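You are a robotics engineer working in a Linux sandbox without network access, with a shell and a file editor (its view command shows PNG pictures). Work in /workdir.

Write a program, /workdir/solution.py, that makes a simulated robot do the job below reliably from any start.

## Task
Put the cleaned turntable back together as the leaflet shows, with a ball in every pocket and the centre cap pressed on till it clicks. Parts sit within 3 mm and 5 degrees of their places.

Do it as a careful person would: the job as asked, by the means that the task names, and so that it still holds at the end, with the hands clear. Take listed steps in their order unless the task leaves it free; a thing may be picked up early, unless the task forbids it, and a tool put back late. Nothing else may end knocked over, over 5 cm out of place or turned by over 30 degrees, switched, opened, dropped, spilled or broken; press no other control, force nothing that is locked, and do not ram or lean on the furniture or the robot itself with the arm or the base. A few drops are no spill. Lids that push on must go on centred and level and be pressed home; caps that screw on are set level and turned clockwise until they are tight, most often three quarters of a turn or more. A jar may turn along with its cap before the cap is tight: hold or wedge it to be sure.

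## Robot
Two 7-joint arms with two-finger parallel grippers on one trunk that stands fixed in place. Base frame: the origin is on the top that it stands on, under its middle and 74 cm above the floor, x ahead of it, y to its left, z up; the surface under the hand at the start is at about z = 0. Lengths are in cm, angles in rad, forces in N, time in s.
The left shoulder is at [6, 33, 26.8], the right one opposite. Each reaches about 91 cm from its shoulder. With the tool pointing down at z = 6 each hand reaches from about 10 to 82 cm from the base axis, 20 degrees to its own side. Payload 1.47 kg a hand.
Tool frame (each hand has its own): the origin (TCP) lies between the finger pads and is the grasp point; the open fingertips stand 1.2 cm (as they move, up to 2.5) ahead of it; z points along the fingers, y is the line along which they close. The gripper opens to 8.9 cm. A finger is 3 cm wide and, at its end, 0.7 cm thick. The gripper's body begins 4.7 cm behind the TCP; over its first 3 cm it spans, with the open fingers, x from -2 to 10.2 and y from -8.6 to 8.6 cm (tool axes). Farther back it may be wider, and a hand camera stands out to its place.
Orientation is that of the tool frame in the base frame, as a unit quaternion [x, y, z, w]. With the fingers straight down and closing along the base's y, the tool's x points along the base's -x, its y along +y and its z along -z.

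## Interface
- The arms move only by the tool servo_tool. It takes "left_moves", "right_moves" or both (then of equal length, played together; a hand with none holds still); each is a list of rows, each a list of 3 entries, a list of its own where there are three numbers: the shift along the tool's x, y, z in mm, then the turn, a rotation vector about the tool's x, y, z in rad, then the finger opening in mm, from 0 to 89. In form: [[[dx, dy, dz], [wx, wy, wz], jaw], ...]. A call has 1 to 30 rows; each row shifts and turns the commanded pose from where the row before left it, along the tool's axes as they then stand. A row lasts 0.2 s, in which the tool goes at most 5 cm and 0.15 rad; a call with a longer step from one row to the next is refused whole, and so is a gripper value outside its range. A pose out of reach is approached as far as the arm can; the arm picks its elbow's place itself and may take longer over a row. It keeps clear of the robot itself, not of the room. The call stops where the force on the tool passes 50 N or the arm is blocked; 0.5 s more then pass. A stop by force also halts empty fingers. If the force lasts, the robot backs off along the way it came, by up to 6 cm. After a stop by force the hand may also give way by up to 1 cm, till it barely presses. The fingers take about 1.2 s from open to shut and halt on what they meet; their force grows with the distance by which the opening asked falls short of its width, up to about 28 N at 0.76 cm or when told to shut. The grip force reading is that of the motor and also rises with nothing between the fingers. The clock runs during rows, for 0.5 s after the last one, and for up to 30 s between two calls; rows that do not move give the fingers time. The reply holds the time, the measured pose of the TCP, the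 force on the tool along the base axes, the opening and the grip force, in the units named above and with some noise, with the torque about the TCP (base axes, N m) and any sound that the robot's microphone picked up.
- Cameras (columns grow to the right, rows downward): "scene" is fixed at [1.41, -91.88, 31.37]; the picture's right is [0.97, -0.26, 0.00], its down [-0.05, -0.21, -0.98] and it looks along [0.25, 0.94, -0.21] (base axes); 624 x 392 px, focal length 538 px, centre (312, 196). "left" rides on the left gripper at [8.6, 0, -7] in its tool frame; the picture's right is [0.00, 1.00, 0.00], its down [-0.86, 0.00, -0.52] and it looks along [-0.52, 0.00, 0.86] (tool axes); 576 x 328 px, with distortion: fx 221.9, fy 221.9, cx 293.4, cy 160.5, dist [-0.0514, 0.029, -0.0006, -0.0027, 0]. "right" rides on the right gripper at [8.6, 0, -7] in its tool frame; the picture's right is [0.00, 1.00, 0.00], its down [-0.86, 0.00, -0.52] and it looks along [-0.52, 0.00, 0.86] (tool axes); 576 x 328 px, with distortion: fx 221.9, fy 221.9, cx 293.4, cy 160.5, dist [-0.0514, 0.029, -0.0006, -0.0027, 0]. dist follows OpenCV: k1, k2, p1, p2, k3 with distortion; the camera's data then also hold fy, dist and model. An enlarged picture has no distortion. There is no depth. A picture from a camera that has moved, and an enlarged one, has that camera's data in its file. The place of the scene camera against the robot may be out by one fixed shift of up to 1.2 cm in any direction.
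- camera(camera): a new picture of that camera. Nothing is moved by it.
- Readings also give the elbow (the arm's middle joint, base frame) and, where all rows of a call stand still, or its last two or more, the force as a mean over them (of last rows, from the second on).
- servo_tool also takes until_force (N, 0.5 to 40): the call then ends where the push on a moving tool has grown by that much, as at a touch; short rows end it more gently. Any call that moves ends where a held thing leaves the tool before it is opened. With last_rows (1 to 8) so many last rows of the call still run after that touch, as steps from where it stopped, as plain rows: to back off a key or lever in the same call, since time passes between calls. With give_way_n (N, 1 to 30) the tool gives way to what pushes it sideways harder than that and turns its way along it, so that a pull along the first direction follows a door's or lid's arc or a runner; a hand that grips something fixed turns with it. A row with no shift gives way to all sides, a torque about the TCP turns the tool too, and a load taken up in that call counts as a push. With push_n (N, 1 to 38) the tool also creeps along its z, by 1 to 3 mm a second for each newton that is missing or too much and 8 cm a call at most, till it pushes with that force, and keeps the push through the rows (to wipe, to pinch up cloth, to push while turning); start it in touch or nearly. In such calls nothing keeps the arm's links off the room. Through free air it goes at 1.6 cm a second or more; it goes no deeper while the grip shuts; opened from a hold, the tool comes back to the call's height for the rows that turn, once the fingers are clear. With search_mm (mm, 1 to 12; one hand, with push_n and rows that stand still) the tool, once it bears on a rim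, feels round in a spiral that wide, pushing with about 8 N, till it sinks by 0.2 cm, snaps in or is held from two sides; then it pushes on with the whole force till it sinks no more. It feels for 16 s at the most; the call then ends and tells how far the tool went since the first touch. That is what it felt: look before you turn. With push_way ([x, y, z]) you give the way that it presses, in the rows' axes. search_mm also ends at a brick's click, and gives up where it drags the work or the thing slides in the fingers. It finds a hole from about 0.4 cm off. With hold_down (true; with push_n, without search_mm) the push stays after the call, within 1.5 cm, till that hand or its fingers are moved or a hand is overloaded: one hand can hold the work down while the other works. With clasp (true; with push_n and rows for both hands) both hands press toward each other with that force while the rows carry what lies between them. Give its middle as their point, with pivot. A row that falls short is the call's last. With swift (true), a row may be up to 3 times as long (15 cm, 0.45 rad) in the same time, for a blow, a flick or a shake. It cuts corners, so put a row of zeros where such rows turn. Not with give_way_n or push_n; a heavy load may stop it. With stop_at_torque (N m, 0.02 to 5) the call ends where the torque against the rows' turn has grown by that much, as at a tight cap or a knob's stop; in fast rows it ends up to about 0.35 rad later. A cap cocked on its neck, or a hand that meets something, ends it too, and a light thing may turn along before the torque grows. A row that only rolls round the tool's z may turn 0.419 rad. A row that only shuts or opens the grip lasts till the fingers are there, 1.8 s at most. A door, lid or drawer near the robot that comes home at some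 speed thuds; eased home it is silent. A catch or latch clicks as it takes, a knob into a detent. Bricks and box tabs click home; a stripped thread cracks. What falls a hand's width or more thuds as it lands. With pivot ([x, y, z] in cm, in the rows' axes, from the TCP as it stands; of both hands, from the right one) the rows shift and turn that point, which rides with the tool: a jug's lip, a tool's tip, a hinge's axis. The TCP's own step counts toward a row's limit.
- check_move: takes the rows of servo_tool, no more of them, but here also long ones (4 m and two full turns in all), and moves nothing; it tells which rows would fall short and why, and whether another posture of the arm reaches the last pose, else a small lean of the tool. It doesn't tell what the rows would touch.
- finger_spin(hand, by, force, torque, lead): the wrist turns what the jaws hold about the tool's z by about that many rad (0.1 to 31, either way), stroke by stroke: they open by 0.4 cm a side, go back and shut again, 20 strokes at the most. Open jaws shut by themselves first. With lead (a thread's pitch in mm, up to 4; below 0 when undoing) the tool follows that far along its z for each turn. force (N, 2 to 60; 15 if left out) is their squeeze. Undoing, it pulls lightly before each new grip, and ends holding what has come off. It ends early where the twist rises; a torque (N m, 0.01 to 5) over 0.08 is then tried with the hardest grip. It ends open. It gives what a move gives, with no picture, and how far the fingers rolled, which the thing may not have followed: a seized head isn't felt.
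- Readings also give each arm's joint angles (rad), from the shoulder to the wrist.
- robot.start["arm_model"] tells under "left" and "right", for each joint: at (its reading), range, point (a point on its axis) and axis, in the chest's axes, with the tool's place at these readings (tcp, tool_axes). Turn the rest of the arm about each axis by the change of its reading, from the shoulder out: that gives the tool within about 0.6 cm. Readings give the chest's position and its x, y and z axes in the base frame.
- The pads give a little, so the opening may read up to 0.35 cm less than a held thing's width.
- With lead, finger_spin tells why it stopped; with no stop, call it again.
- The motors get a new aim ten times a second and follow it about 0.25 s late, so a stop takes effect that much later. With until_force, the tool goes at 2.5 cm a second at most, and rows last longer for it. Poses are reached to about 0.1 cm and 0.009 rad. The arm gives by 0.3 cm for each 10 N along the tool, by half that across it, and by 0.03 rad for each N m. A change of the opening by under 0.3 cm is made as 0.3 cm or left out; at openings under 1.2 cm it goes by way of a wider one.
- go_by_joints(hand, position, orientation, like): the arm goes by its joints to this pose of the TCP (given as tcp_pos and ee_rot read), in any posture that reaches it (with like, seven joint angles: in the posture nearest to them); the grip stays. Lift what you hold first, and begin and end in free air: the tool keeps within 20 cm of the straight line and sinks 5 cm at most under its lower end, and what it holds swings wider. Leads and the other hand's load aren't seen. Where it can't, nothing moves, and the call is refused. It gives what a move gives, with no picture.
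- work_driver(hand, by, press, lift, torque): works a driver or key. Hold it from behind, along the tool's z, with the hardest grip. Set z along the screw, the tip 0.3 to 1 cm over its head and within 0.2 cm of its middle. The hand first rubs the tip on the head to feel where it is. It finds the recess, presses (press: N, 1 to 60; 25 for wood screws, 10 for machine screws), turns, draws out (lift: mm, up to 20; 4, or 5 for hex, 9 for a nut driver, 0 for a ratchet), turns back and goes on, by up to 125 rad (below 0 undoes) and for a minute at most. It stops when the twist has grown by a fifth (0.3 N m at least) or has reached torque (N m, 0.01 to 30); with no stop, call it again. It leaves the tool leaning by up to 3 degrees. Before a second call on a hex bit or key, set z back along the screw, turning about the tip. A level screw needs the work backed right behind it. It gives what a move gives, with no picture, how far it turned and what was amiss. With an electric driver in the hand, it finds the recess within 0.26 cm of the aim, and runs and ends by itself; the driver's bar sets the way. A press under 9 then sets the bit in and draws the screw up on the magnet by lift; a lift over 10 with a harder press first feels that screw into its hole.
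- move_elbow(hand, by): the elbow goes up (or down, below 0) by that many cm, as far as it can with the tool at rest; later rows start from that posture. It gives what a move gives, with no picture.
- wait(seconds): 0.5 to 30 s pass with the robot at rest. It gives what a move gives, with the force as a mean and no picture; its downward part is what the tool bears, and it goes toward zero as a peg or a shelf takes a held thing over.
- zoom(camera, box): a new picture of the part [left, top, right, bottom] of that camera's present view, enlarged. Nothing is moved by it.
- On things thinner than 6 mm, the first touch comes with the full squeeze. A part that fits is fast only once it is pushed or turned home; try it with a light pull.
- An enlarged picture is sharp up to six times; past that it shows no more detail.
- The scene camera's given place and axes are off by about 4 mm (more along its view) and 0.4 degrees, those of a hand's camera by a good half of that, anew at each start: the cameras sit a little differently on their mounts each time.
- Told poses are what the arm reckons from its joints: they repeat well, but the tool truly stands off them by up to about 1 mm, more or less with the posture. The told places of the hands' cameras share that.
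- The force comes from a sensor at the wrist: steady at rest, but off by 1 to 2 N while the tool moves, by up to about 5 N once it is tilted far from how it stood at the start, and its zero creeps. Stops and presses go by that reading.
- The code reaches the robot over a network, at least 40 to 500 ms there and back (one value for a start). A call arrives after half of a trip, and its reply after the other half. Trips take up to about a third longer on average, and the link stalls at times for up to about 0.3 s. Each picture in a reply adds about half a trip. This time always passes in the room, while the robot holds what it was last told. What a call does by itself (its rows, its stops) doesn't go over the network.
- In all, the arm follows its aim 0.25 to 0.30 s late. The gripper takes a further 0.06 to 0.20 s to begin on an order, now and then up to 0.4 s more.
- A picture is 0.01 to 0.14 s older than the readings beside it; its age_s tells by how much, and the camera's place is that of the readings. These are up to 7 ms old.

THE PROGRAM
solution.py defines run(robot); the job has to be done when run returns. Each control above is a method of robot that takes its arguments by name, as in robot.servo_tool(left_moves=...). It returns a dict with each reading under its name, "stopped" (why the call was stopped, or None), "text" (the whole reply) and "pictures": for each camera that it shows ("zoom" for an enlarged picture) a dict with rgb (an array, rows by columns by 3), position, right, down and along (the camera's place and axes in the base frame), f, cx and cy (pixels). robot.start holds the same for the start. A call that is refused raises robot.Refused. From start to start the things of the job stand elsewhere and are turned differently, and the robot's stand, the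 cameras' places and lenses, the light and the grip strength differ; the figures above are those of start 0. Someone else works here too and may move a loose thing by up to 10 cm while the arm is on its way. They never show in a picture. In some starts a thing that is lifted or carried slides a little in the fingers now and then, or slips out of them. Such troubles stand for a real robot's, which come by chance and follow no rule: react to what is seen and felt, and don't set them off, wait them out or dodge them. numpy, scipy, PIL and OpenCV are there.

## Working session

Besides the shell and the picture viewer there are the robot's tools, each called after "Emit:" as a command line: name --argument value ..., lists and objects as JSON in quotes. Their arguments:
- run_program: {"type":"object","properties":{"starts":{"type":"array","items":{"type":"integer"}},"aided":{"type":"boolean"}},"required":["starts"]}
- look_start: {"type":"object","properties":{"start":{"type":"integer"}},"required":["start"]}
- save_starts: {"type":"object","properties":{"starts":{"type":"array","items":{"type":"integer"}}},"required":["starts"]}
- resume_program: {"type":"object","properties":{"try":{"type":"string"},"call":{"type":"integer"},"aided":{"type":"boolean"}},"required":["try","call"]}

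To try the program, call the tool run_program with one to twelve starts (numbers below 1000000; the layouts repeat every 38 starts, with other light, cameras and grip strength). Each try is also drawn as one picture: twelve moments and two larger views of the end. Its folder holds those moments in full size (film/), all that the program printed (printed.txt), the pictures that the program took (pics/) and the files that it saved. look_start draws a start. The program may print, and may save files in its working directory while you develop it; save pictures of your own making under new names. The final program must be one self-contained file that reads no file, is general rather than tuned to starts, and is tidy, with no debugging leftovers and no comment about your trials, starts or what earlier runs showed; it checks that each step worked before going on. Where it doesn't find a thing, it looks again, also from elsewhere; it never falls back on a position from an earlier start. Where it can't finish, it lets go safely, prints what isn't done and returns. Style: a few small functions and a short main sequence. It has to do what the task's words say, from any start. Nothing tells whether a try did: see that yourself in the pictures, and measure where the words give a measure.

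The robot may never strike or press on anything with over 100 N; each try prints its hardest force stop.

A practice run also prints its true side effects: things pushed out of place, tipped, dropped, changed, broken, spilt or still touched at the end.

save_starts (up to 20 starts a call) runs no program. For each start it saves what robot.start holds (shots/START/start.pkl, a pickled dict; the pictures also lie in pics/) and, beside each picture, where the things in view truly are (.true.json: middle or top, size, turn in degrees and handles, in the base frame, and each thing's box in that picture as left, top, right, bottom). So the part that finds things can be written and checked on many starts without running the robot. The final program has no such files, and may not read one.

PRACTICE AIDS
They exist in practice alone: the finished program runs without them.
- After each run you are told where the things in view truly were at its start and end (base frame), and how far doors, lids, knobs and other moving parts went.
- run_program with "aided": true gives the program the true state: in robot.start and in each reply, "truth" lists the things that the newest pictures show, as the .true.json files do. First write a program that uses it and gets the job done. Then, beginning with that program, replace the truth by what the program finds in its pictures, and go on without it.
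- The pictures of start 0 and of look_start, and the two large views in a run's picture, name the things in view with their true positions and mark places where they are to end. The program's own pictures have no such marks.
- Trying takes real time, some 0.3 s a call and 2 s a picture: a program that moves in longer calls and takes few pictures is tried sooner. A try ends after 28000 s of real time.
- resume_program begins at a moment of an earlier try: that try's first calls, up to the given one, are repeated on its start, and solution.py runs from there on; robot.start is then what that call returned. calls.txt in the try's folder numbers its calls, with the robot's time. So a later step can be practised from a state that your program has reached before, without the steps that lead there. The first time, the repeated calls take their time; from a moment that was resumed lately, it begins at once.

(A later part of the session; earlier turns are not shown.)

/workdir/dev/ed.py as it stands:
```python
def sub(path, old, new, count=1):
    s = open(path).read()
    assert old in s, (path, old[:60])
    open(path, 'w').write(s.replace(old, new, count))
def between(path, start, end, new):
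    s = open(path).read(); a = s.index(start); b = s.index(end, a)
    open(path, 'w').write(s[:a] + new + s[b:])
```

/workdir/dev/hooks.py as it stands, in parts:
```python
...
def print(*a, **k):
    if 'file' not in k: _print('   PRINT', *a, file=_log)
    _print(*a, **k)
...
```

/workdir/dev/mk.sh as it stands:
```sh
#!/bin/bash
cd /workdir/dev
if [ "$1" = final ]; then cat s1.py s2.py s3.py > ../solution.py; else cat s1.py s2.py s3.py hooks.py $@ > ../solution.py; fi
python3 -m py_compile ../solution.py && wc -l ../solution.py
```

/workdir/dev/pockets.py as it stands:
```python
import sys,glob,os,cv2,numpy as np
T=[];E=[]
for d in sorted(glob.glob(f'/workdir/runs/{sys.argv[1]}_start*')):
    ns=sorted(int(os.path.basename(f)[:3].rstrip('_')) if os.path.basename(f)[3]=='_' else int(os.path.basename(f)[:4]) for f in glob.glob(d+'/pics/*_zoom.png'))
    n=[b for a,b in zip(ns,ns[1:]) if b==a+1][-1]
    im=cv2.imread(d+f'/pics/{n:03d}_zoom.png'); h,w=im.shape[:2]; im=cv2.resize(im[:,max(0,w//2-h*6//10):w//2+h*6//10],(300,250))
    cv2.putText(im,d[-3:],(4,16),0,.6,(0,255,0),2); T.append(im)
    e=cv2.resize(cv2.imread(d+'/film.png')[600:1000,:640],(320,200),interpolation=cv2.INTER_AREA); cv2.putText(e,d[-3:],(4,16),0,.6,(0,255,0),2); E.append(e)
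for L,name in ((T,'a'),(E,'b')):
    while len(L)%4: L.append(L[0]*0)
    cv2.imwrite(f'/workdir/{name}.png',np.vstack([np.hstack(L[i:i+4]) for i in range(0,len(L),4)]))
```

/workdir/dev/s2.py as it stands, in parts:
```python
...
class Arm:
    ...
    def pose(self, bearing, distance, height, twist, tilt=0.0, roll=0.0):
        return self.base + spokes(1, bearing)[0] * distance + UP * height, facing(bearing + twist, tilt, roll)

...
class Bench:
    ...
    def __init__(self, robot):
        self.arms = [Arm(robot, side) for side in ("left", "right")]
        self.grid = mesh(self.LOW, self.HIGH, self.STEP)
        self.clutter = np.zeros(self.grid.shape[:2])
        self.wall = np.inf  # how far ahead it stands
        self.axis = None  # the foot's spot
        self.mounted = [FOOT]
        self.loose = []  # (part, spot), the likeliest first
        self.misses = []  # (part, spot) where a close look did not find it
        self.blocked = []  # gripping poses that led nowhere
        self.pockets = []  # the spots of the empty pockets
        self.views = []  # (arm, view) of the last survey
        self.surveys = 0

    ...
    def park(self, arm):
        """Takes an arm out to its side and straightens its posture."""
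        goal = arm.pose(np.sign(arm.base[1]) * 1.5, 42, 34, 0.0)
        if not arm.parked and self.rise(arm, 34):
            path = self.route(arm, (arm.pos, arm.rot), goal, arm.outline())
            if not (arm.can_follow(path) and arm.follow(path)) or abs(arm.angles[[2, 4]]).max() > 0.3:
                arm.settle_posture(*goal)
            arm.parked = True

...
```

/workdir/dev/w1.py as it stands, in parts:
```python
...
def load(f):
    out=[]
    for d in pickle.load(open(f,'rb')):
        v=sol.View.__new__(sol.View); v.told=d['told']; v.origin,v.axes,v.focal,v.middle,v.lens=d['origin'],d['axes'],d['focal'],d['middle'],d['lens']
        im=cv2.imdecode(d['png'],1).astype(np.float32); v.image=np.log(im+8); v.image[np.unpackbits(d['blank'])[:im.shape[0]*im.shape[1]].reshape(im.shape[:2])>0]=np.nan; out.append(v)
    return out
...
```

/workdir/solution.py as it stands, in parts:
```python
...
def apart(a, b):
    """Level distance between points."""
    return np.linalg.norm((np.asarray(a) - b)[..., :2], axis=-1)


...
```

View /workdir/a.png

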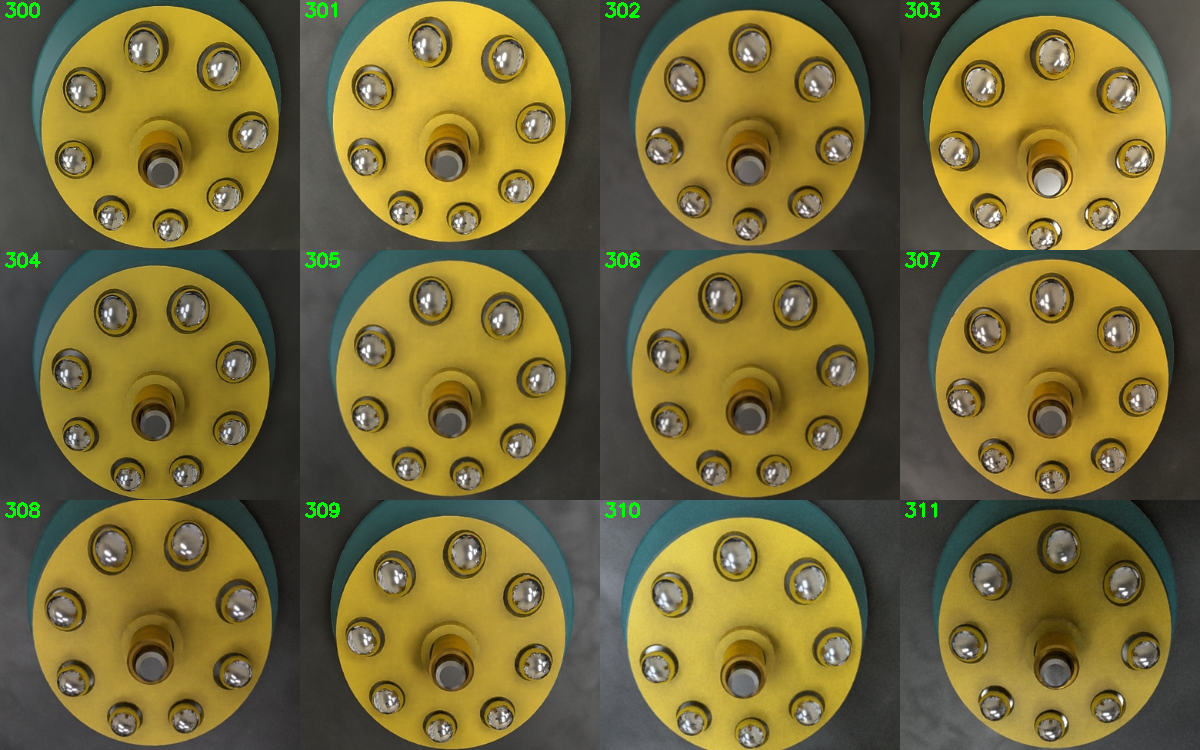

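View /workdir/b.png

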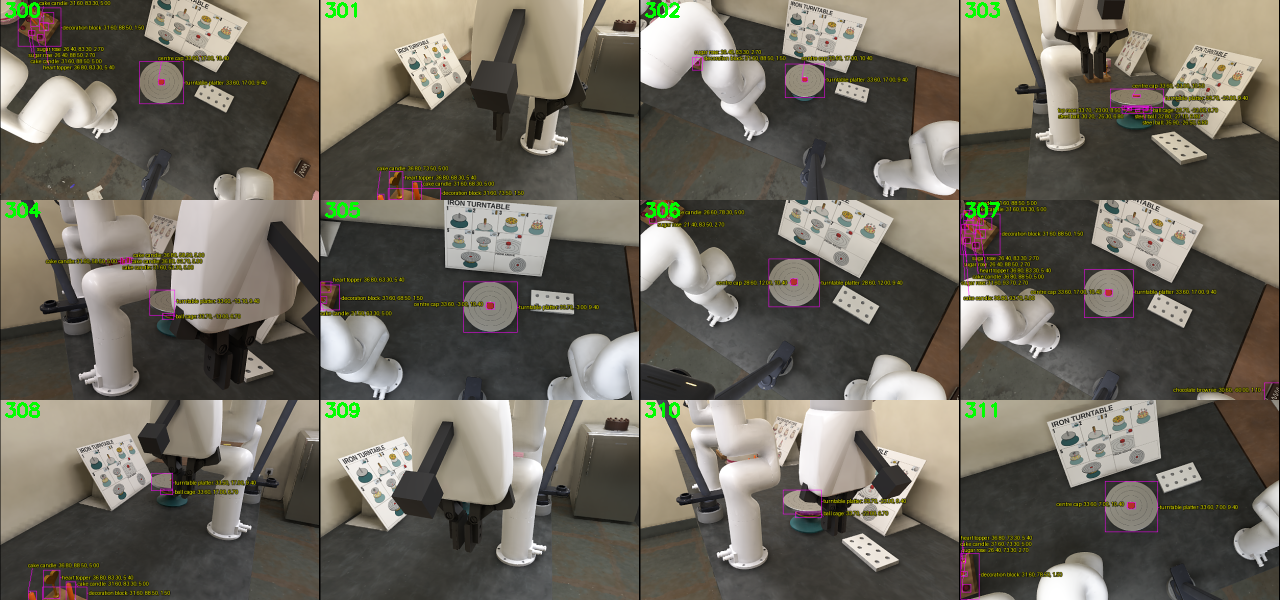

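View /workdir/t.png

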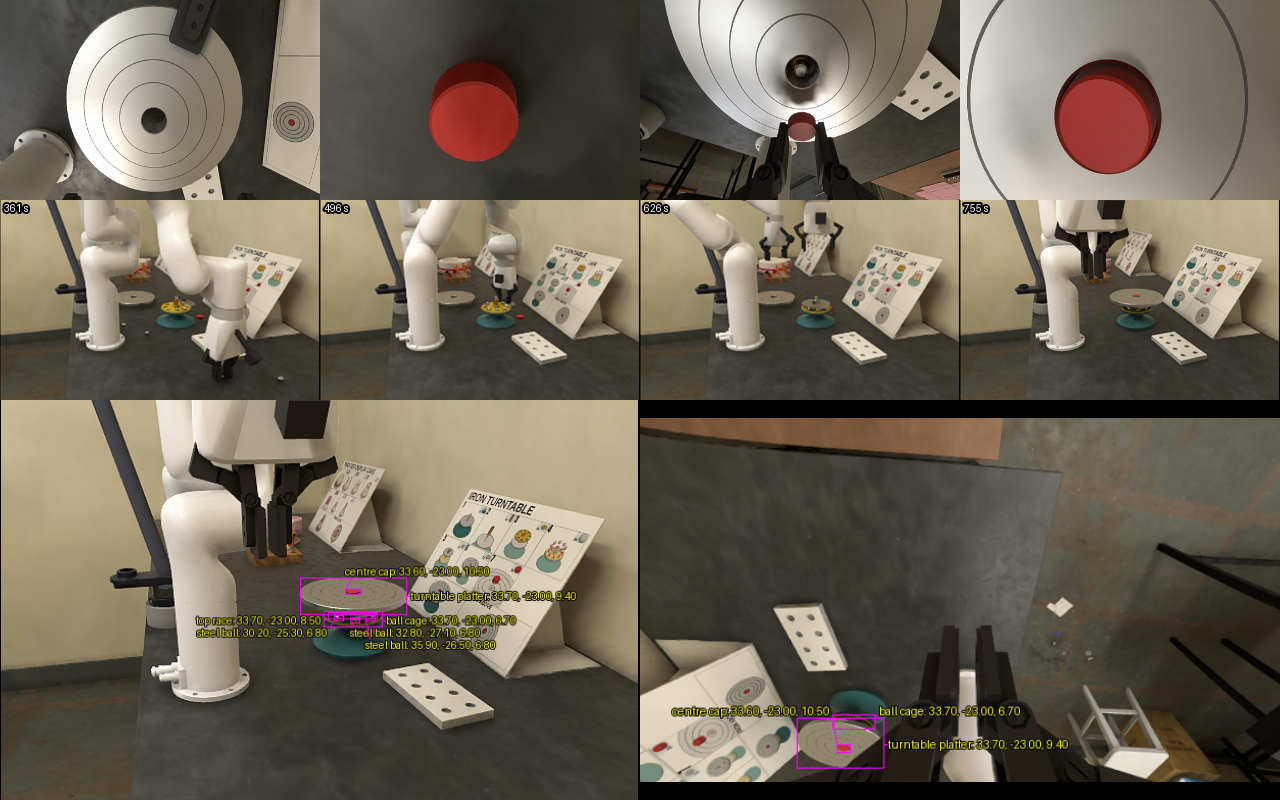

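Emit:
run_program --starts '[312,313,314,315,316,317,318,319,320,321,322,323]'

```text
start 312: the program ran to its end; ended at 920 s after 439 calls; force stops 0; side effects: none; picture: runs/052_start312/film.png
truly, at the start (base frame, cm): brass bush middle [14.6, 23.6, 1.9], turned -102.0 degrees; ball cage middle [19.9, -13.5, 0.7], turned 98.0 degrees; steel ball middle [31.9, -2.0, 0.8], turned 160.0 degrees; steel ball middle [28.4, 3.5, 0.8], turned -133.0 degrees; steel ball middle [54.6, -13.2, 0.8], turned 70.0 degrees; steel ball middle [43.9, 14.4, 0.8], turned 138.0 degrees; steel ball middle [59.5, -6.6, 0.8], turned 0.0 degrees; steel ball middle [33.4, -20.9, 0.8], turned -54.0 degrees; steel ball middle [37.2, 6.1, 0.8], turned -88.0 degrees; steel ball middle [39.5, -22.2, 0.8], turned 90.0 degrees; top race middle [41.4, 34.8, 0.9], turned -66.0 degrees; turntable platter middle [39.4, 58.7, 1.5], turned 21.0 degrees; centre cap middle [22.8, 20.0, 0.6], turned -86.0 degrees; turntable foot middle [33.6, 17.0, 5.3], turned -90.0 degrees; leaflet middle [62.0, 21.7, 13.3], turned -92.0 degrees; ball holder middle [42.1, -8.5, 0.7], turned -90.0 degrees
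truly, at the end (base frame, cm): brass bush middle [33.6, 17.0, 7.9], turned -85.0 degrees; steel ball middle [33.2, 21.3, 6.8], turned -150.0 degrees; steel ball middle [36.9, 14.3, 6.8], turned 126.0 degrees; steel ball middle [30.4, 19.7, 6.8], turned -30.0 degrees; top race middle [33.6, 17.1, 8.5], turned -101.0 degrees; turntable platter middle [33.6, 17.0, 9.4], turned -66.0 degrees; centre cap middle [33.6, 17.0, 10.4], turned -66.0 degrees; sugar rose middle [26.4, 83.3, 2.7], turned -90.0 degrees; cake candle middle [31.6, 83.3, 5.0], turned -90.0 degrees; sugar rose middle [26.4, 88.5, 2.7], turned -90.0 degrees; cake candle middle [31.6, 88.5, 5.0], turned -90.0 degrees; heart topper middle [36.8, 83.3, 5.4], turned -90.0 degrees; decoration block middle [31.6, 88.5, 1.5], turned -90.0 degrees; cake candle middle [36.8, 88.5, 5.0], turned -90.0 degrees; chocolate brownie middle [30.6, -60.0, 1.1], turned -96.0 degrees
The turntable is together, and its cap has clicked.

start 313: the program ran to its end; ended at 908 s after 447 calls; force stops 0; side effects: none; picture: runs/052_start313/film.png
truly, at the start (base frame, cm): brass bush middle [34.2, -6.1, 1.9], turned -129.0 degrees; ball cage middle [10.1, -16.9, 0.7], turned 84.0 degrees; steel ball middle [27.6, -8.9, 0.8], turned 100.0 degrees; steel ball middle [45.0, -1.9, 0.8], turned 149.0 degrees; steel ball middle [17.2, 9.0, 0.8], turned 75.0 degrees; steel ball middle [31.3, -31.0, 0.8], turned -178.0 degrees; steel ball middle [45.0, 3.8, 0.8], turned -34.0 degrees; steel ball middle [61.2, -19.4, 0.8], turned 77.0 degrees; steel ball middle [21.8, -25.8, 0.8], turned 10.0 degrees; steel ball middle [49.8, -8.4, 0.8], turned -101.0 degrees; top race middle [41.9, 22.2, 0.9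], turned -93.0 degrees; turntable platter middle [42.0, 43.0, 1.5], turned 100.0 degrees; centre cap middle [11.7, 4.9, 0.6], turned -25.0 degrees; ball holder middle [42.1, -18.5, 0.7], turned -90.0 degrees; turntable foot middle [33.6, 7.0, 5.3], turned -90.0 degrees; leaflet middle [63.5, 7.0, 13.3], turned -90.0 degrees
truly, at the end (base frame, cm): brass bush middle [33.6, 7.1, 7.9], turned -117.0 degrees; steel ball middle [30.4, 9.9, 6.8], turned 138.0 degrees; top race middle [33.6, 7.1, 8.5], turned -119.0 degrees; turntable platter middle [33.6, 7.1, 9.4], turned 42.0 degrees; centre cap middle [33.6, 7.0, 10.4], turned -57.0 degrees; sugar rose middle [26.4, 73.3, 2.7], turned -90.0 degrees; sugar rose middle [26.4, 78.5, 2.7], turned -90.0 degrees; cake candle middle [31.6, 73.3, 5.0], turned -90.0 degrees; cake candle middle [31.6, 78.5, 5.0], turned -90.0 degrees; heart topper middle [36.8, 73.3, 5.4], turned -90.0 degrees; chocolate brownie middle [30.6, -70.0, 1.1], turned -96.0 degrees; decoration block middle [31.6, 78.5, 1.5], turned -90.0 degrees; cake candle middle [36.8, 78.5, 5.0], turned -90.0 degrees; cake candle middle [36.8, 83.7, 5.0], turned -90.0 degrees
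Once more, as the fingers do not get down round the cage.
The turntable is together, and its cap has clicked.

start 314: the program ran to its end; ended at 805 s after 386 calls; force stops 0; side effects: none; picture: runs/052_start314/film.png
truly, at the start (base frame, cm): brass bush middle [49.8, -29.7, 1.9], turned 137.0 degrees; ball cage middle [18.1, -44.8, 0.7], turned -12.0 degrees; steel ball middle [43.7, -50.4, 0.8], turned -78.0 degrees; steel ball middle [52.9, -36.1, 0.8], turned 11.0 degrees; steel ball middle [35.1, -25.9, 0.8], turned 97.0 degrees; steel ball middle [19.2, -22.3, 0.8], turned 70.0 degrees; steel ball middle [32.6, -48.4, 0.8], turned 167.0 degrees; steel ball middle [48.9, -11.6, 0.8], turned 12.0 degrees; steel ball middle [47.2, -23.6, 0.8], turned 52.0 degrees; steel ball middle [48.7, -17.3, 0.8], turned -96.0 degrees; top race middle [16.4, -1.5, 0.9], turned 153.0 degrees; turntable platter middle [28.5, 27.0, 1.5], turned 84.0 degrees; centre cap middle [40.6, 3.1, 0.6], turned -30.0 degrees; leaflet middle [63.0, -11.1, 13.3], turned -89.0 degrees; turntable foot middle [33.6, -13.0, 5.3], turned -90.0 degrees; ball holder middle [42.1, -38.5, 0.7], turned -90.0 degrees
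truly, at the end (base frame, cm): ball cage middle [33.7, -13.0, 6.7], turned 70.0 degrees; steel ball middle [32.3, -16.9, 6.8], turned -103.0 degrees; steel ball middle [29.9, -14.7, 6.8], turned -168.0 degrees; steel ball middle [35.6, -16.7, 6.8], turned -117.0 degrees; top race middle [33.7, -13.0, 8.5], turned 118.0 degrees; turntable platter middle [33.6, -13.0, 9.4], turned 114.0 degrees; centre cap middle [33.6, -13.0, 10.4], turned -41.0 degrees; sugar rose middle [26.4, 58.5, 2.7], turned -90.0 degrees; sugar rose middle [31.6, 63.7, 2.7], turned -90.0 degrees; cake candle middle [31.6, 58.5, 5.0], turned -90.0 degrees; sugar rose middle [26.4, 53.3, 2.7], turned -90.0 degrees; cake candle middle [36.8, 63.7, 5.0], turned -90.0 degrees; cake candle middle [31.6, 53.3, 5.0], turned -90.0 degrees; decoration block middle [31.6, 58.5, 1.5], turned -90.0 degrees; cake candle middle [36.8, 58.5, 5.0], turned -90.0 degrees; heart topper middle [36.8, 53.3, 5.4], turned -90.0 degrees
The turntable is together, and its cap has clicked.

start 315: the program ran to its end; ended at 739 s after 411 calls; force stops 0; side effects: none; picture: runs/052_start315/film.png
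truly, at the start (base frame, cm): brass bush middle [46.5, -21.1, 1.9], turned 29.0 degrees; ball cage middle [16.2, -6.3, 0.7], turned -91.0 degrees; steel ball middle [15.8, -20.3, 0.8], turned 79.0 degrees; steel ball middle [24.8, 0.7, 0.8], turned -153.0 degrees; steel ball middle [41.3, 0.0, 0.8], turned 97.0 degrees; steel ball middle [8.5, 11.0, 0.8], turned 98.0 degrees; steel ball middle [20.0, -24.8, 0.8], turned -43.0 degrees; steel ball middle [29.3, -5.0, 0.8], turned -161.0 degrees; steel ball middle [33.4, 1.1, 0.8], turned -175.0 degrees; steel ball middle [47.1, -16.4, 0.8], turned -169.0 degrees; top race middle [34.5, 28.9, 0.9], turned -25.0 degrees; turntable platter middle [19.6, 48.2, 1.5], turned -91.0 degrees; centre cap middle [41.4, 11.7, 0.6], turned 138.0 degrees; leaflet middle [57.5, 9.3, 13.3], turned -90.0 degrees; turntable foot middle [28.6, 12.0, 5.3], turned -90.0 degrees; ball holder middle [37.1, -13.5, 0.7], turned -90.0 degrees
truly, at the end (base frame, cm): ball cage middle [28.7, 12.1, 6.7], turned -95.0 degrees; steel ball middle [31.9, 14.7, 6.8], turned -164.0 degrees; steel ball middle [32.8, 11.6, 6.8], turned 29.0 degrees; steel ball middle [29.1, 16.2, 6.8], turned 95.0 degrees; steel ball middle [31.4, 8.8, 6.8], turned -128.0 degrees; top race middle [28.7, 12.0, 8.5], turned -59.0 degrees; turntable platter middle [28.6, 12.0, 9.4], turned -62.0 degrees; centre cap middle [28.6, 12.0, 10.4], turned 141.0 degrees; sugar rose middle [21.4, 78.3, 2.7], turned -90.0 degrees; cake candle middle [26.6, 78.3, 5.0], turned -90.0 degrees; sugar rose middle [21.4, 83.5, 2.7], turned -90.0 degrees; cake candle middle [26.6, 83.5, 5.0], turned -90.0 degrees; heart topper middle [31.8, 78.3, 5.4], turned -90.0 degrees; cake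 candle middle [31.8, 83.5, 5.0], turned -90.0 degrees; sugar rose middle [26.6, 88.7, 2.7], turned -90.0 degrees; decoration block middle [26.6, 83.5, 1.5], turned -90.0 degrees
The turntable is together, and its cap has clicked.

start 316: the program ran to its end; ended at 1017 s after 504 calls; force stops 0; side effects: none; picture: runs/052_start316/film.png
truly, at the start (base frame, cm): brass bush middle [22.7, 9.7, 1.9], turned 57.0 degrees; ball cage middle [13.2, -0.1, 0.7], turned -8.0 degrees; steel ball middle [26.5, -6.9, 0.8], turned 45.0 degrees; steel ball middle [22.0, -14.5, 0.8], turned 89.0 degrees; steel ball middle [30.8, -6.8, 0.8], turned -26.0 degrees; steel ball middle [31.2, -11.6, 0.8], turned -67.0 degrees; steel ball middle [36.8, 6.9, 0.8], turned 71.0 degrees; steel ball middle [50.8, -15.1, 0.8], turned -118.0 degrees; steel ball middle [40.8, -24.2, 0.8], turned 149.0 degrees; steel ball middle [59.9, -19.3, 0.8], turned -1.0 degrees; top race middle [33.9, 34.4, 0.9], turned -96.0 degrees; turntable platter middle [29.9, 58.6, 1.5], turned 126.0 degrees; centre cap middle [15.7, 24.4, 0.6], turned 158.0 degrees; turntable foot middle [33.6, 17.0, 5.3], turned -90.0 degrees; leaflet middle [62.8, 17.6, 13.3], turned -90.0 degrees; ball holder middle [42.1, -8.5, 0.7], turned -90.0 degrees
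truly, at the end (base frame, cm): brass bush middle [33.6, 17.0, 7.9], turned 78.0 degrees; top race middle [33.7, 17.1, 8.5], turned -133.0 degrees; turntable platter middle [33.7, 17.0, 9.4], turned 38.0 degrees; centre cap middle [33.6, 17.0, 10.4], turned 123.0 degrees; sugar rose middle [26.4, 83.3, 2.7], turned -90.0 degrees; cake candle middle [31.6, 83.3, 5.0], turned -90.0 degrees; sugar rose middle [26.4, 88.5, 2.7], turned -90.0 degrees; cake candle middle [31.6, 88.5, 5.0], turned -90.0 degrees; heart topper middle [36.8, 83.3, 5.4], turned -90.0 degrees; decoration block middle [31.6, 88.5, 1.5], turned -90.0 degrees; cake candle middle [36.8, 88.5, 5.0], turned -90.0 degrees; chocolate brownie middle [30.6, -60.0, 1.1], turned -96.0 degrees; sugar rose middle [31.6, 93.7, 2.7], turned -90.0 degrees; cake candle middle [36.8, 93.7, 5.0], turned -90.0 degrees
Once more, as the cap has to be laid where a level hand can take it first.
Once more, as the centre cap has slipped.
The turntable is together, and its cap has clicked.

start 317: the program ran to its end; ended at 957 s after 442 calls; force stops 0; side effects: none; picture: runs/052_start317/film.png
truly, at the start (base frame, cm): brass bush middle [24.4, 1.1, 1.9], turned -51.0 degrees; ball cage middle [11.2, -10.9, 0.7], turned -10.0 degrees; steel ball middle [21.6, -4.7, 0.8], turned -150.0 degrees; steel ball middle [17.5, 1.6, 0.8], turned 13.0 degrees; steel ball middle [49.1, 18.6, 0.8], turned 25.0 degrees; steel ball middle [54.2, -16.4, 0.8], turned 104.0 degrees; steel ball middle [40.0, 24.0, 0.8], turned 59.0 degrees; steel ball middle [48.6, -5.4, 0.8], turned 2.0 degrees; steel ball middle [33.1, -23.5, 0.8], turned -59.0 degrees; steel ball middle [28.2, -5.1, 0.8], turned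 -96.0 degrees; top race middle [38.6, 33.1, 0.9], turned 173.0 degrees; turntable platter middle [36.7, 53.3, 1.5], turned -180.0 degrees; centre cap middle [20.6, 20.3, 0.6], turned -70.0 degrees; ball holder middle [42.1, -13.5, 0.7], turned -90.0 degrees; leaflet middle [63.5, 12.0, 13.3], turned -90.0 degrees; turntable foot middle [33.6, 12.0, 5.3], turned -90.0 degrees
truly, at the end (base frame, cm): brass bush middle [33.6, 12.0, 7.9], turned -27.0 degrees; top race middle [33.6, 12.1, 8.5], turned 136.0 degrees; turntable platter middle [33.5, 12.0, 9.4], turned 94.0 degrees; centre cap middle [33.6, 12.0, 10.4], turned -115.0 degrees; sugar rose middle [26.4, 78.3, 2.7], turned -90.0 degrees; sugar rose middle [26.4, 83.5, 2.7], turned -90.0 degrees; cake candle middle [31.6, 78.3, 5.0], turned -90.0 degrees; cake candle middle [31.6, 83.5, 5.0], turned -90.0 degrees; heart topper middle [36.8, 78.3, 5.4], turned -90.0 degrees; sugar rose middle [31.6, 88.7, 2.7], turned -90.0 degrees; decoration block middle [31.6, 83.5, 1.5], turned -90.0 degrees; chocolate brownie middle [30.6, -65.0, 1.1], turned -96.0 degrees; cake candle middle [36.8, 83.5, 5.0], turned -90.0 degrees; cake candle middle [36.8, 88.7, 5.0], turned -90.0 degrees
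Once more, as the cap has to be laid where a level hand can take it first.
The turntable is together, and its cap has clicked.

start 318: the program ran to its end; ended at 767 s after 388 calls; force stops 0; side effects: none; picture: runs/052_start318/film.png
truly, at the start (base frame, cm): brass bush middle [5.1, -9.8, 1.9], turned 80.0 degrees; ball cage middle [23.9, -21.1, 0.7], turned 1.0 degrees; steel ball middle [32.9, -20.8, 0.8], turned -119.0 degrees; steel ball middle [45.5, -12.9, 0.8], turned 167.0 degrees; steel ball middle [31.1, -34.0, 0.8], turned -105.0 degrees; steel ball middle [44.6, -43.2, 0.8], turned 176.0 degrees; steel ball middle [46.2, -5.3, 0.8], turned -146.0 degrees; steel ball middle [52.4, -26.8, 0.8], turned 15.0 degrees; steel ball middle [50.5, -10.0, 0.8], turned -120.0 degrees; top race middle [37.3, 13.5, 0.9], turned -96.0 degrees; turntable platter middle [46.5, 35.5, 1.5], turned 105.0 degrees; centre cap middle [15.0, 0.9, 0.6], turned -113.0 degrees; turntable foot middle [33.6, -3.0, 5.3], turned -90.0 degrees; ball holder middle [42.1, -28.5, 0.7], turned -90.0 degrees; leaflet middle [63.5, -3.0, 13.3], turned -90.0 degrees
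truly, at the end (base frame, cm): ball cage middle [33.5, -3.0, 6.7], turned 20.0 degrees; top race middle [33.4, -2.9, 8.5], turned -122.0 degrees; turntable platter middle [33.4, -2.9, 9.4], turned 100.0 degrees; centre cap middle [33.4, -2.9, 10.4], turned -162.0 degrees; sugar rose middle [26.4, 68.5, 2.7], turned -90.0 degrees; sugar rose middle [26.4, 63.3, 2.7], turned -90.0 degrees; cake candle middle [31.6, 68.5, 5.0], turned -90.0 degrees; sugar rose middle [31.6, 73.7, 2.7], turned -90.0 degrees; cake candle middle [31.6, 63.3, 5.0], turned -90.0 degrees; cake candle middle [36.8, 73.7, 5.0], turned -90.0 degrees; chocolate brownie middle [30.6, -80.0, 1.1], turned -96.0 degrees; heart topper middle [36.8, 63.3, 5.4], turned -90.0 degrees; decoration block middle [31.6, 68.5, 1.5], turned -90.0 degrees; cake candle middle [36.8, 68.5, 5.0], turned -90.0 degrees
The turntable is together, and its cap has clicked.

start 319: the program ran to its end; ended at 742 s after 408 calls; force stops 0; side effects: none; picture: runs/052_start319/film.png
truly, at the start (base frame, cm): brass bush middle [20.8, 7.8, 1.9], turned 38.0 degrees; ball cage middle [18.2, -20.1, 0.7], turned -141.0 degrees; steel ball middle [14.3, -8.1, 0.8], turned 122.0 degrees; steel ball middle [54.9, -20.1, 0.8], turned 55.0 degrees; steel ball middle [38.3, -3.3, 0.8], turned -72.0 degrees; steel ball middle [45.3, -6.6, 0.8], turned -31.0 degrees; steel ball middle [26.6, -5.6, 0.8], turned 167.0 degrees; steel ball middle [47.0, 6.2, 0.8], turned -5.0 degrees; steel ball middle [18.2, -3.8, 0.8], turned -114.0 degrees; steel ball middle [42.1, -34.5, 0.8], turned 48.0 degrees; top race middle [42.7, 23.4, 0.9], turned -79.0 degrees; turntable platter middle [40.9, 45.1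, 1.5], turned -111.0 degrees; centre cap middle [17.5, 14.6, 0.6], turned -163.0 degrees; ball holder middle [42.1, -18.5, 0.7], turned -90.0 degrees; turntable foot middle [33.6, 7.0, 5.3], turned -90.0 degrees; leaflet middle [62.5, 7.6, 13.3], turned -88.0 degrees
truly, at the end (base frame, cm): brass bush middle [33.6, 7.1, 7.9], turned 57.0 degrees; steel ball middle [36.1, 10.4, 6.8], turned 21.0 degrees; top race middle [33.6, 7.0, 8.5], turned -116.0 degrees; turntable platter middle [33.6, 7.0, 9.4], turned -176.0 degrees; centre cap middle [33.6, 7.0, 10.4], turned 175.0 degrees; sugar rose middle [26.4, 73.3, 2.7], turned -90.0 degrees; sugar rose middle [26.4, 78.5, 2.7], turned -90.0 degrees; cake candle middle [31.6, 73.3, 5.0], turned -90.0 degrees; cake candle middle [31.6, 78.5, 5.0], turned -90.0 degrees; heart topper middle [36.8, 73.3, 5.4], turned -90.0 degrees; decoration block middle [31.6, 78.5, 1.5], turned -90.0 degrees; chocolate brownie middle [30.6, -70.0, 1.1], turned -96.0 degrees; cake candle middle [36.8, 78.5, 5.0], turned -90.0 degrees; cake candle middle [36.8, 83.7, 5.0], turned -90.0 degrees
The turntable is together, and its cap has clicked.

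start 320: the program ran to its end; ended at 717 s after 410 calls; force stops 0; side effects: none; picture: runs/052_start320/film.png
truly, at the start (base frame, cm): brass bush middle [36.3, -28.2, 1.9], turned 97.0 degrees; ball cage middle [21.8, -12.8, 0.7], turned -25.0 degrees; steel ball middle [48.5, -1.8, 0.8], turned 84.0 degrees; steel ball middle [45.8, 20.9, 0.8], turned -98.0 degrees; steel ball middle [49.7, -12.7, 0.8], turned 145.0 degrees; steel ball middle [21.2, 9.0, 0.8], turned -114.0 degrees; steel ball middle [49.4, -6.2, 0.8], turned -35.0 degrees; steel ball middle [34.0, -0.7, 0.8], turned -52.0 degrees; steel ball middle [45.4, 6.1, 0.8], turned -15.0 degrees; steel ball middle [13.4, 9.9, 0.8], turned -153.0 degrees; top race middle [38.7, 30.3, 0.9], turned -94.0 degrees; turntable platter middle [24.8, 49.0, 1.5], turned -85.0 degrees; centre cap middle [15.2, 23.7, 0.6], turned -160.0 degrees; ball holder middle [42.1, -13.5, 0.7], turned -90.0 degrees; leaflet middle [63.5, 12.0, 13.3], turned -90.0 degrees; turntable foot middle [33.6, 12.0, 5.3], turned -90.0 degrees
truly, at the end (base frame, cm): ball cage middle [33.6, 12.1, 6.8], turned -15.0 degrees; steel ball middle [35.7, 8.4, 6.8], turned 137.0 degrees; steel ball middle [34.6, 16.1, 6.8], turned -66.0 degrees; steel ball middle [29.5, 13.1, 6.8], turned 18.0 degrees; steel ball middle [32.6, 7.9, 6.8], turned 24.0 degrees; steel ball middle [29.9, 9.9, 6.8], turned 51.0 degrees; steel ball middle [37.6, 11.0, 6.8], turned 15.0 degrees; steel ball middle [31.5, 15.8, 6.8], turned -112.0 degrees; top race middle [33.6, 12.1, 8.5], turned -125.0 degrees; turntable platter middle [33.7, 12.0, 9.4], turned -57.0 degrees; centre cap middle [33.6, 12.0, 10.4], turned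 -154.0 degrees; sugar rose middle [26.4, 78.3, 2.7], turned -90.0 degrees; sugar rose middle [26.4, 83.5, 2.7], turned -90.0 degrees; cake candle middle [31.6, 78.3, 5.0], turned -90.0 degrees; cake candle middle [31.6, 83.5, 5.0], turned -90.0 degrees; heart topper middle [36.8, 78.3, 5.4], turned -90.0 degrees
The turntable is together, and its cap has clicked.

start 321: the program ran to its end; ended at 1123 s after 528 calls; force stops 0; side effects: none; picture: runs/052_start321/film.png
truly, at the start (base frame, cm): brass bush middle [49.7, 3.9, 1.9], turned -26.0 degrees; ball cage middle [27.8, -4.9, 0.7], turned -62.0 degrees; steel ball middle [24.9, -15.3, 0.8], turned -23.0 degrees; steel ball middle [50.5, -6.5, 0.8], turned -156.0 degrees; steel ball middle [50.8, -2.4, 0.8], turned -111.0 degrees; steel ball middle [18.9, 22.2, 0.8], turned 144.0 degrees; steel ball middle [21.2, -16.4, 0.8], turned -92.0 degrees; steel ball middle [38.7, -24.3, 0.8], turned 141.0 degrees; steel ball middle [47.7, 18.1, 0.8], turned -6.0 degrees; top race middle [46.1, 33.9, 0.9], turned -99.0 degrees; turntable platter middle [18.7, 54.1, 1.5], turned -53.0 degrees; centre cap middle [30.5, 29.9, 0.6], turned 84.0 degrees; ball holder middle [42.1, -8.5, 0.7], turned -90.0 degrees; leaflet middle [63.5, 17.0, 13.3], turned -90.0 degrees; turntable foot middle [33.6, 17.0, 5.3], turned -90.0 degrees
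truly, at the end (base frame, cm): brass bush middle [33.6, 17.1, 7.9], turned 27.0 degrees; ball cage middle [33.5, 17.1, 6.7], turned -34.0 degrees; steel ball middle [31.3, 13.6, 6.8], turned 121.0 degrees; steel ball middle [30.2, 19.5, 6.8], turned 179.0 degrees; steel ball middle [34.3, 12.9, 6.8], turned -163.0 degrees; steel ball middle [35.9, 20.5, 6.8], turned 8.0 degrees; top race middle [33.6, 17.1, 8.5], turned -130.0 degrees; turntable platter middle [33.6, 17.0, 9.4], turned -53.0 degrees; centre cap middle [33.6, 17.0, 10.4], turned 57.0 degrees; sugar rose middle [26.4, 83.3, 2.7], turned -90.0 degrees; cake candle middle [31.6, 83.3, 5.0], turned -90.0 degrees; sugar rose middle [26.4, 88.5, 2.7], turned -90.0 degrees; cake candle middle [31.6, 88.5, 5.0], turned -90.0 degrees; heart topper middle [36.8, 83.3, 5.4], turned -90.0 degrees; decoration block middle [31.6, 88.5, 1.5], turned -90.0 degrees; cake candle middle [36.8, 88.5, 5.0], turned -90.0 degrees
Once more, as the bush has slipped.
Once more, as the fallen bush has to be laid where there is more room first.
The turntable is together, and its cap has clicked.

start 322: the program ran to its end; ended at 1013 s after 503 calls; force stops 0; side effects: none; picture: runs/052_start322/film.png
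truly, at the start (base frame, cm): brass bush middle [47.2, 2.9, 1.9], turned 76.0 degrees; ball cage middle [19.3, -6.0, 0.7], turned 60.0 degrees; steel ball middle [18.7, 5.2, 0.8], turned 146.0 degrees; steel ball middle [32.1, -12.0, 0.8], turned -31.0 degrees; steel ball middle [31.1, -18.6, 0.8], turned 22.0 degrees; steel ball middle [53.9, -15.2, 0.8], turned 77.0 degrees; steel ball middle [45.1, 18.2, 0.8], turned -138.0 degrees; steel ball middle [50.4, -2.8, 0.8], turned 133.0 degrees; steel ball middle [33.0, 1.8, 0.8], turned 89.0 degrees; steel ball middle [38.7, -0.6, 0.8], turned -29.0 degrees; top race middle [42.0, 30.4, 0.9], turned 177.0 degrees; turntable platter middle [34.4, 52.5, 1.5], turned -23.0 degrees; centre cap middle [14.3, 22.1, 0.6], turned -79.0 degrees; turntable foot middle [33.6, 12.0, 5.3], turned -90.0 degrees; leaflet middle [63.5, 12.0, 13.3], turned -90.0 degrees; ball holder middle [42.1, -13.5, 0.7], turned -90.0 degrees
truly, at the end (base frame, cm): brass bush middle [33.6, 12.0, 7.9], turned 78.0 degrees; top race middle [33.7, 12.0, 8.5], turned 143.0 degrees; turntable platter middle [33.6, 12.0, 9.4], turned -80.0 degrees; centre cap middle [33.6, 12.0, 10.4], turned -27.0 degrees; sugar rose middle [26.4, 78.3, 2.7], turned -90.0 degrees; sugar rose middle [26.4, 83.5, 2.7], turned -90.0 degrees; cake candle middle [31.6, 78.3, 5.0], turned -90.0 degrees; cake candle middle [31.6, 83.5, 5.0], turned -90.0 degrees; heart topper middle [36.8, 78.3, 5.4], turned -90.0 degrees; sugar rose middle [31.6, 88.7, 2.7], turned -90.0 degrees; chocolate brownie middle [30.6, -65.0, 1.1], turned -96.0 degrees; decoration block middle [31.6, 83.5, 1.5], turned -90.0 degrees; cake candle middle [36.8, 83.5, 5.0], turned -90.0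 degrees; cake candle middle [36.8, 88.7, 5.0], turned -90.0 degrees
Once more, as the cage has slipped.
Once more, as the cage is not where it was seen.
Once more, as the cap has to be laid where a level hand can take it first.
The turntable is together, and its cap has clicked.

start 323: the program ran to its end; ended at 768 s after 396 calls; force stops 0; side effects: none; picture: runs/052_start323/film.png
truly, at the start (base frame, cm): brass bush middle [26.7, 21.5, 1.9], turned -145.0 degrees; ball cage middle [24.2, -28.0, 0.7], turned 118.0 degrees; steel ball middle [43.9, -3.1, 0.8], turned -68.0 degrees; steel ball middle [47.8, 10.3, 0.8], turned -134.0 degrees; steel ball middle [53.7, -26.1, 0.8], turned -16.0 degrees; steel ball middle [21.2, 2.8, 0.8], turned -177.0 degrees; steel ball middle [49.4, -4.2, 0.8], turned 96.0 degrees; steel ball middle [8.5, 0.8, 0.8], turned -115.0 degrees; steel ball middle [45.1, 5.9, 0.8], turned 15.0 degrees; steel ball middle [50.1, -25.5, 0.8], turned -40.0 degrees; top race middle [36.0, 23.9, 0.9], turned -102.0 degrees; turntable platter middle [42.1, 45.5, 1.5], turned -84.0 degrees; centre cap middle [21.2, 19.9, 0.6], turned -71.0 degrees; ball holder middle [42.1, -18.5, 0.7], turned -90.0 degrees; leaflet middle [63.0, 8.9, 13.3], turned -89.0 degrees; turntable foot middle [33.6, 7.0, 5.3], turned -90.0 degrees
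truly, at the end (base frame, cm): brass bush middle [33.6, 7.0, 7.9], turned -159.0 degrees; steel ball middle [35.1, 11.0, 6.8], turned 146.0 degrees; steel ball middle [32.0, 10.9, 6.8], turned -102.0 degrees; steel ball middle [29.7, 8.5, 6.8], turned -161.0 degrees; steel ball middle [37.4, 8.8, 6.8], turned 25.0 degrees; top race middle [33.7, 7.0, 8.5], turned -127.0 degrees; turntable platter middle [33.7, 7.0, 9.4], turned -141.0 degrees; centre cap middle [33.6, 7.0, 10.4], turned -83.0 degrees; sugar rose middle [26.4, 73.3, 2.7], turned -90.0 degrees; sugar rose middle [26.4, 78.5, 2.7], turned -90.0 degrees; cake candle middle [31.6, 73.3, 5.0], turned -90.0 degrees; cake candle middle [31.6, 78.5, 5.0], turned -90.0 degrees; heart topper middle [36.8, 73.3, 5.4], turned -90.0 degrees; decoration block middle [31.6, 78.5, 1.5], turned -90.0 degrees; chocolate brownie middle [30.6, -70.0, 1.1], turned -96.0 degrees; cake candle middle [36.8, 78.5, 5.0], turned -90.0 degrees
The turntable is together, and its cap has clicked.
```

```bash
cd /workdir; python3 dev/pockets.py 052; cmp solution.py dev/final_b.py && cmp solution.py runs/052_start323/solution.py && echo same; cat runs/05[012]_start*/printed.txt | sort | uniq -c | sort -rn; for d in runs/05[012]_start*; do grep -l slipped $d/printed.txt; done | wc -l; grep -n -i "start [0-9]\|trial\|run 0\|debug\|layout" solution.py | head
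```

```text
same
     36 The turntable is together, and its cap has clicked.
      6 Once more, as the cap has to be laid where a level hand can take it first.
      3 Once more, as the cage has slipped.
      2 Once more, as the centre cap has slipped.
      2 Once more, as the bush has slipped.
      1 Once more, as the right arm was stopped on its way.
      1 Once more, as the fingers do not get down round the cage.
      1 Once more, as the fingers did not close on the top race.
      1 Once more, as the fingers did not close on the centre cap.
      1 Once more, as the fallen bush has to be laid where there is more room first.
      1 Once more, as the centre cap does not go on.
      1 Once more, as the cage is not where it was seen.
7
```

View /workdir/a.png

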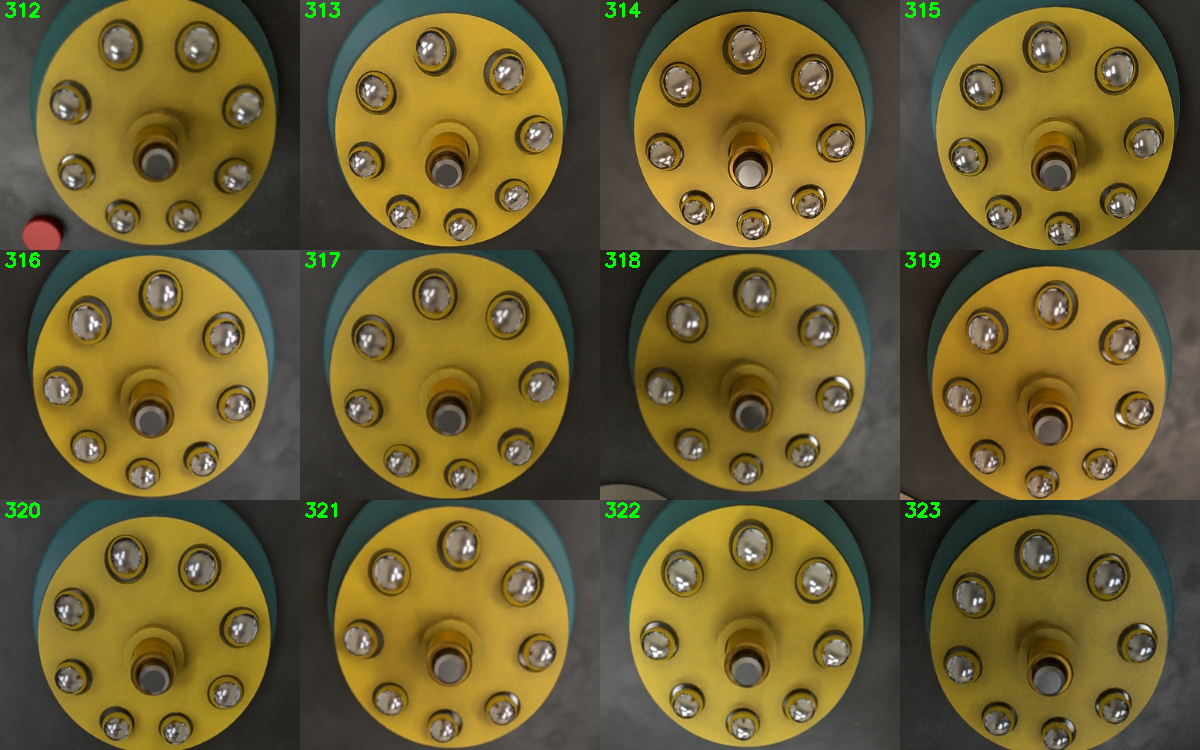

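View /workdir/b.png

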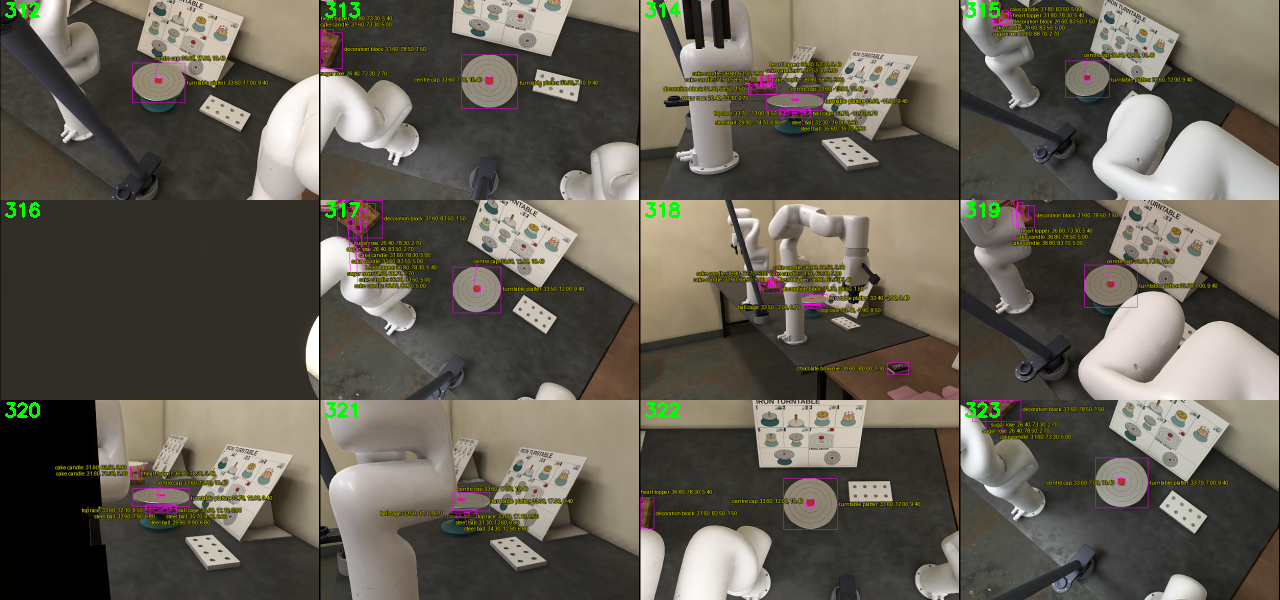

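```bash
cd /workdir; python3 - <<'E'
import glob,json,numpy as np
np.set_printoptions(precision=0,suppress=True)
P=[]
for f in sorted(glob.glob('runs/05[012]_start*/pics/000_scene.json')):
    j=json.load(open(f)); p=np.array(j.get('position') or j.get('pos')); P.append((f[14:17],p))
park=np.array([9,75,34.])
def d(p):
    q=np.array([p[0],abs(p[1]),p[2]]); z=np.clip(q[2],34,70); return np.linalg.norm(q-[9,75,z])
for n,p in sorted(P,key=lambda t:d(t[1]))[:14]: print(n,p,round(d(p)))
print([ (n,p) for n,p in P if abs(p[1])<60][:8])
import cv2
cv2.imwrite('t.png',cv2.resize(cv2.imread('runs/052_start316/film.png')[:600],None,fx=.8,fy=.8,interpolation=cv2.INTER_AREA))
E
```

```text
321 [  7. -72.  36.] 4
320 [ 13. -77.  36.] 4
316 [ 11. -68.  57.] 7
289 [-3. 92. 73.] 21
304 [ -5. -92.  49.] 22
301 [ 7. 97. 48.] 22
314 [ 10. -99.  32.] 24
309 [  1. 100.  50.] 26
308 [ -3. 108.  47.] 35
310 [ -11. -104.   52.] 36
297 [  6. 114.  43.] 39
319 [-10. -44.  90.] 42
303 [   3. -117.   41.] 43
288 [   9. -118.   45.] 43
[('290', array([-12.,   3., 107.])), ('291', array([-22., -48.,  82.])), ('292', array([ -7., -19., 101.])), ('293', array([-12.,   4., 111.])), ('294', array([ -4.,  14., 110.])), ('295', array([-37., -40., 116.])), ('296', array([-16.,  -1., 114.])), ('298', array([ -1.,  -7., 113.]))]
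```

View /workdir/t.png

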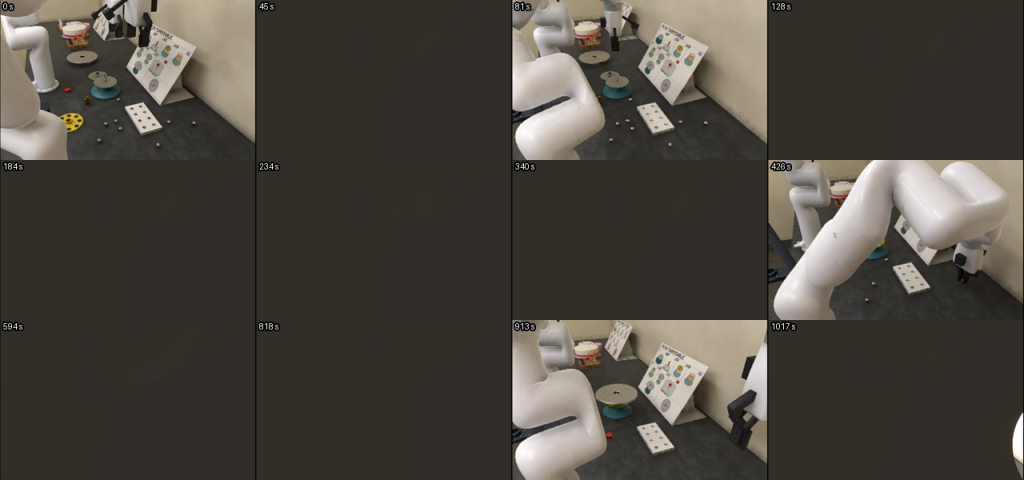

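```bash
cd /workdir; python3 - <<'E'
import glob,json,re,numpy as np
np.set_printoptions(precision=0,suppress=True)
P={}
for f in glob.glob('runs/*_start*/pics/000_scene.json'):
    j=json.load(open(f)); P[int(re.search(r'start(\d+)',f)[1])]=np.array(j.get('position') or j.get('pos'))
print(len(P))
def d(p,b): return np.hypot(p[0]-6-42*np.cos(b),abs(p[1])-33-42*np.sin(b))
for n,p in sorted(P.items(),key=lambda t:d(t[1],1.5))[:26]: print(n,n%38,p,round(d(p,1.5)),round(d(p,0.9)),end=' | ')
E
cd dev; python3 - <<'E'
from ed import *
sub('s2.py','''        """Takes an arm out to its side and straightens its posture."""
        goal = arm.pose(np.sign(arm.base[1]) * 1.5, 42, 34, 0.0)
''','''        """Takes an arm out to its side, short of the scene camera if that stands there, and straightens its posture."""
        far, short = (arm.pose(np.sign(arm.base[1]) * bearing, 42, 34, 0.0) for bearing in (1.5, 0.9))
        goal = far if apart(far[0], self.camera) > 15 else short
''')
sub('s2.py','''        self.wall = np.inf  # how far ahead it stands
''','''        self.wall = np.inf  # how far ahead it stands
        self.camera = robot.start["pictures"]["scene"]["position"]
''')
E
./mk.sh final; awk 'length>120' ../solution.py
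```

```text
141
112 36 [ 10. -73.  39.] 2 23 | 321 17 [  7. -72.  36.] 3 26 | 42 4 [  7. -71.  34.] 4 26 | 320 16 [ 13. -77.  36.] 5 22 | 133 19 [  7. -79.  33.] 5 29 | 39 1 [ 5. 72. 74.] 5 28 | 3 3 [  5. -71.  34.] 6 27 | 202 12 [ 10. -68.  56.] 7 22 | 119 5 [  7. -82.  47.] 7 30 | 316 12 [ 11. -68.  57.] 7 21 | 154 2 [  3. -80.  36.] 8 32 | 159 7 [  0. -69.  35.] 11 32 | 123 9 [ 13. -65.  64.] 11 19 | 103 27 [  6. -85.  39.] 11 33 | 101 25 [ -1. -81.  34.] 12 37 | 17 17 [ 12. -63.  65.] 12 21 | 207 17 [ 10. -62.  66.] 13 23 | 1 1 [ 13. -89.  43.] 15 30 | 65 27 [  3. -89.  37.] 15 37 | 162 10 [  2. -89.  54.] 16 38 | 111 35 [ -8. -79.  47.] 17 42 | 208 18 [ 7. 92. 76.] 17 36 | 14 14 [ 11. -92.  49.] 18 34 | 152 0 [  4. -92.  32.] 18 39 | 200 10 [  5. -93.  50.] 18 38 | 22 22 [  9. -93.  85.] 19 36 | 1222 ../solution.py
```

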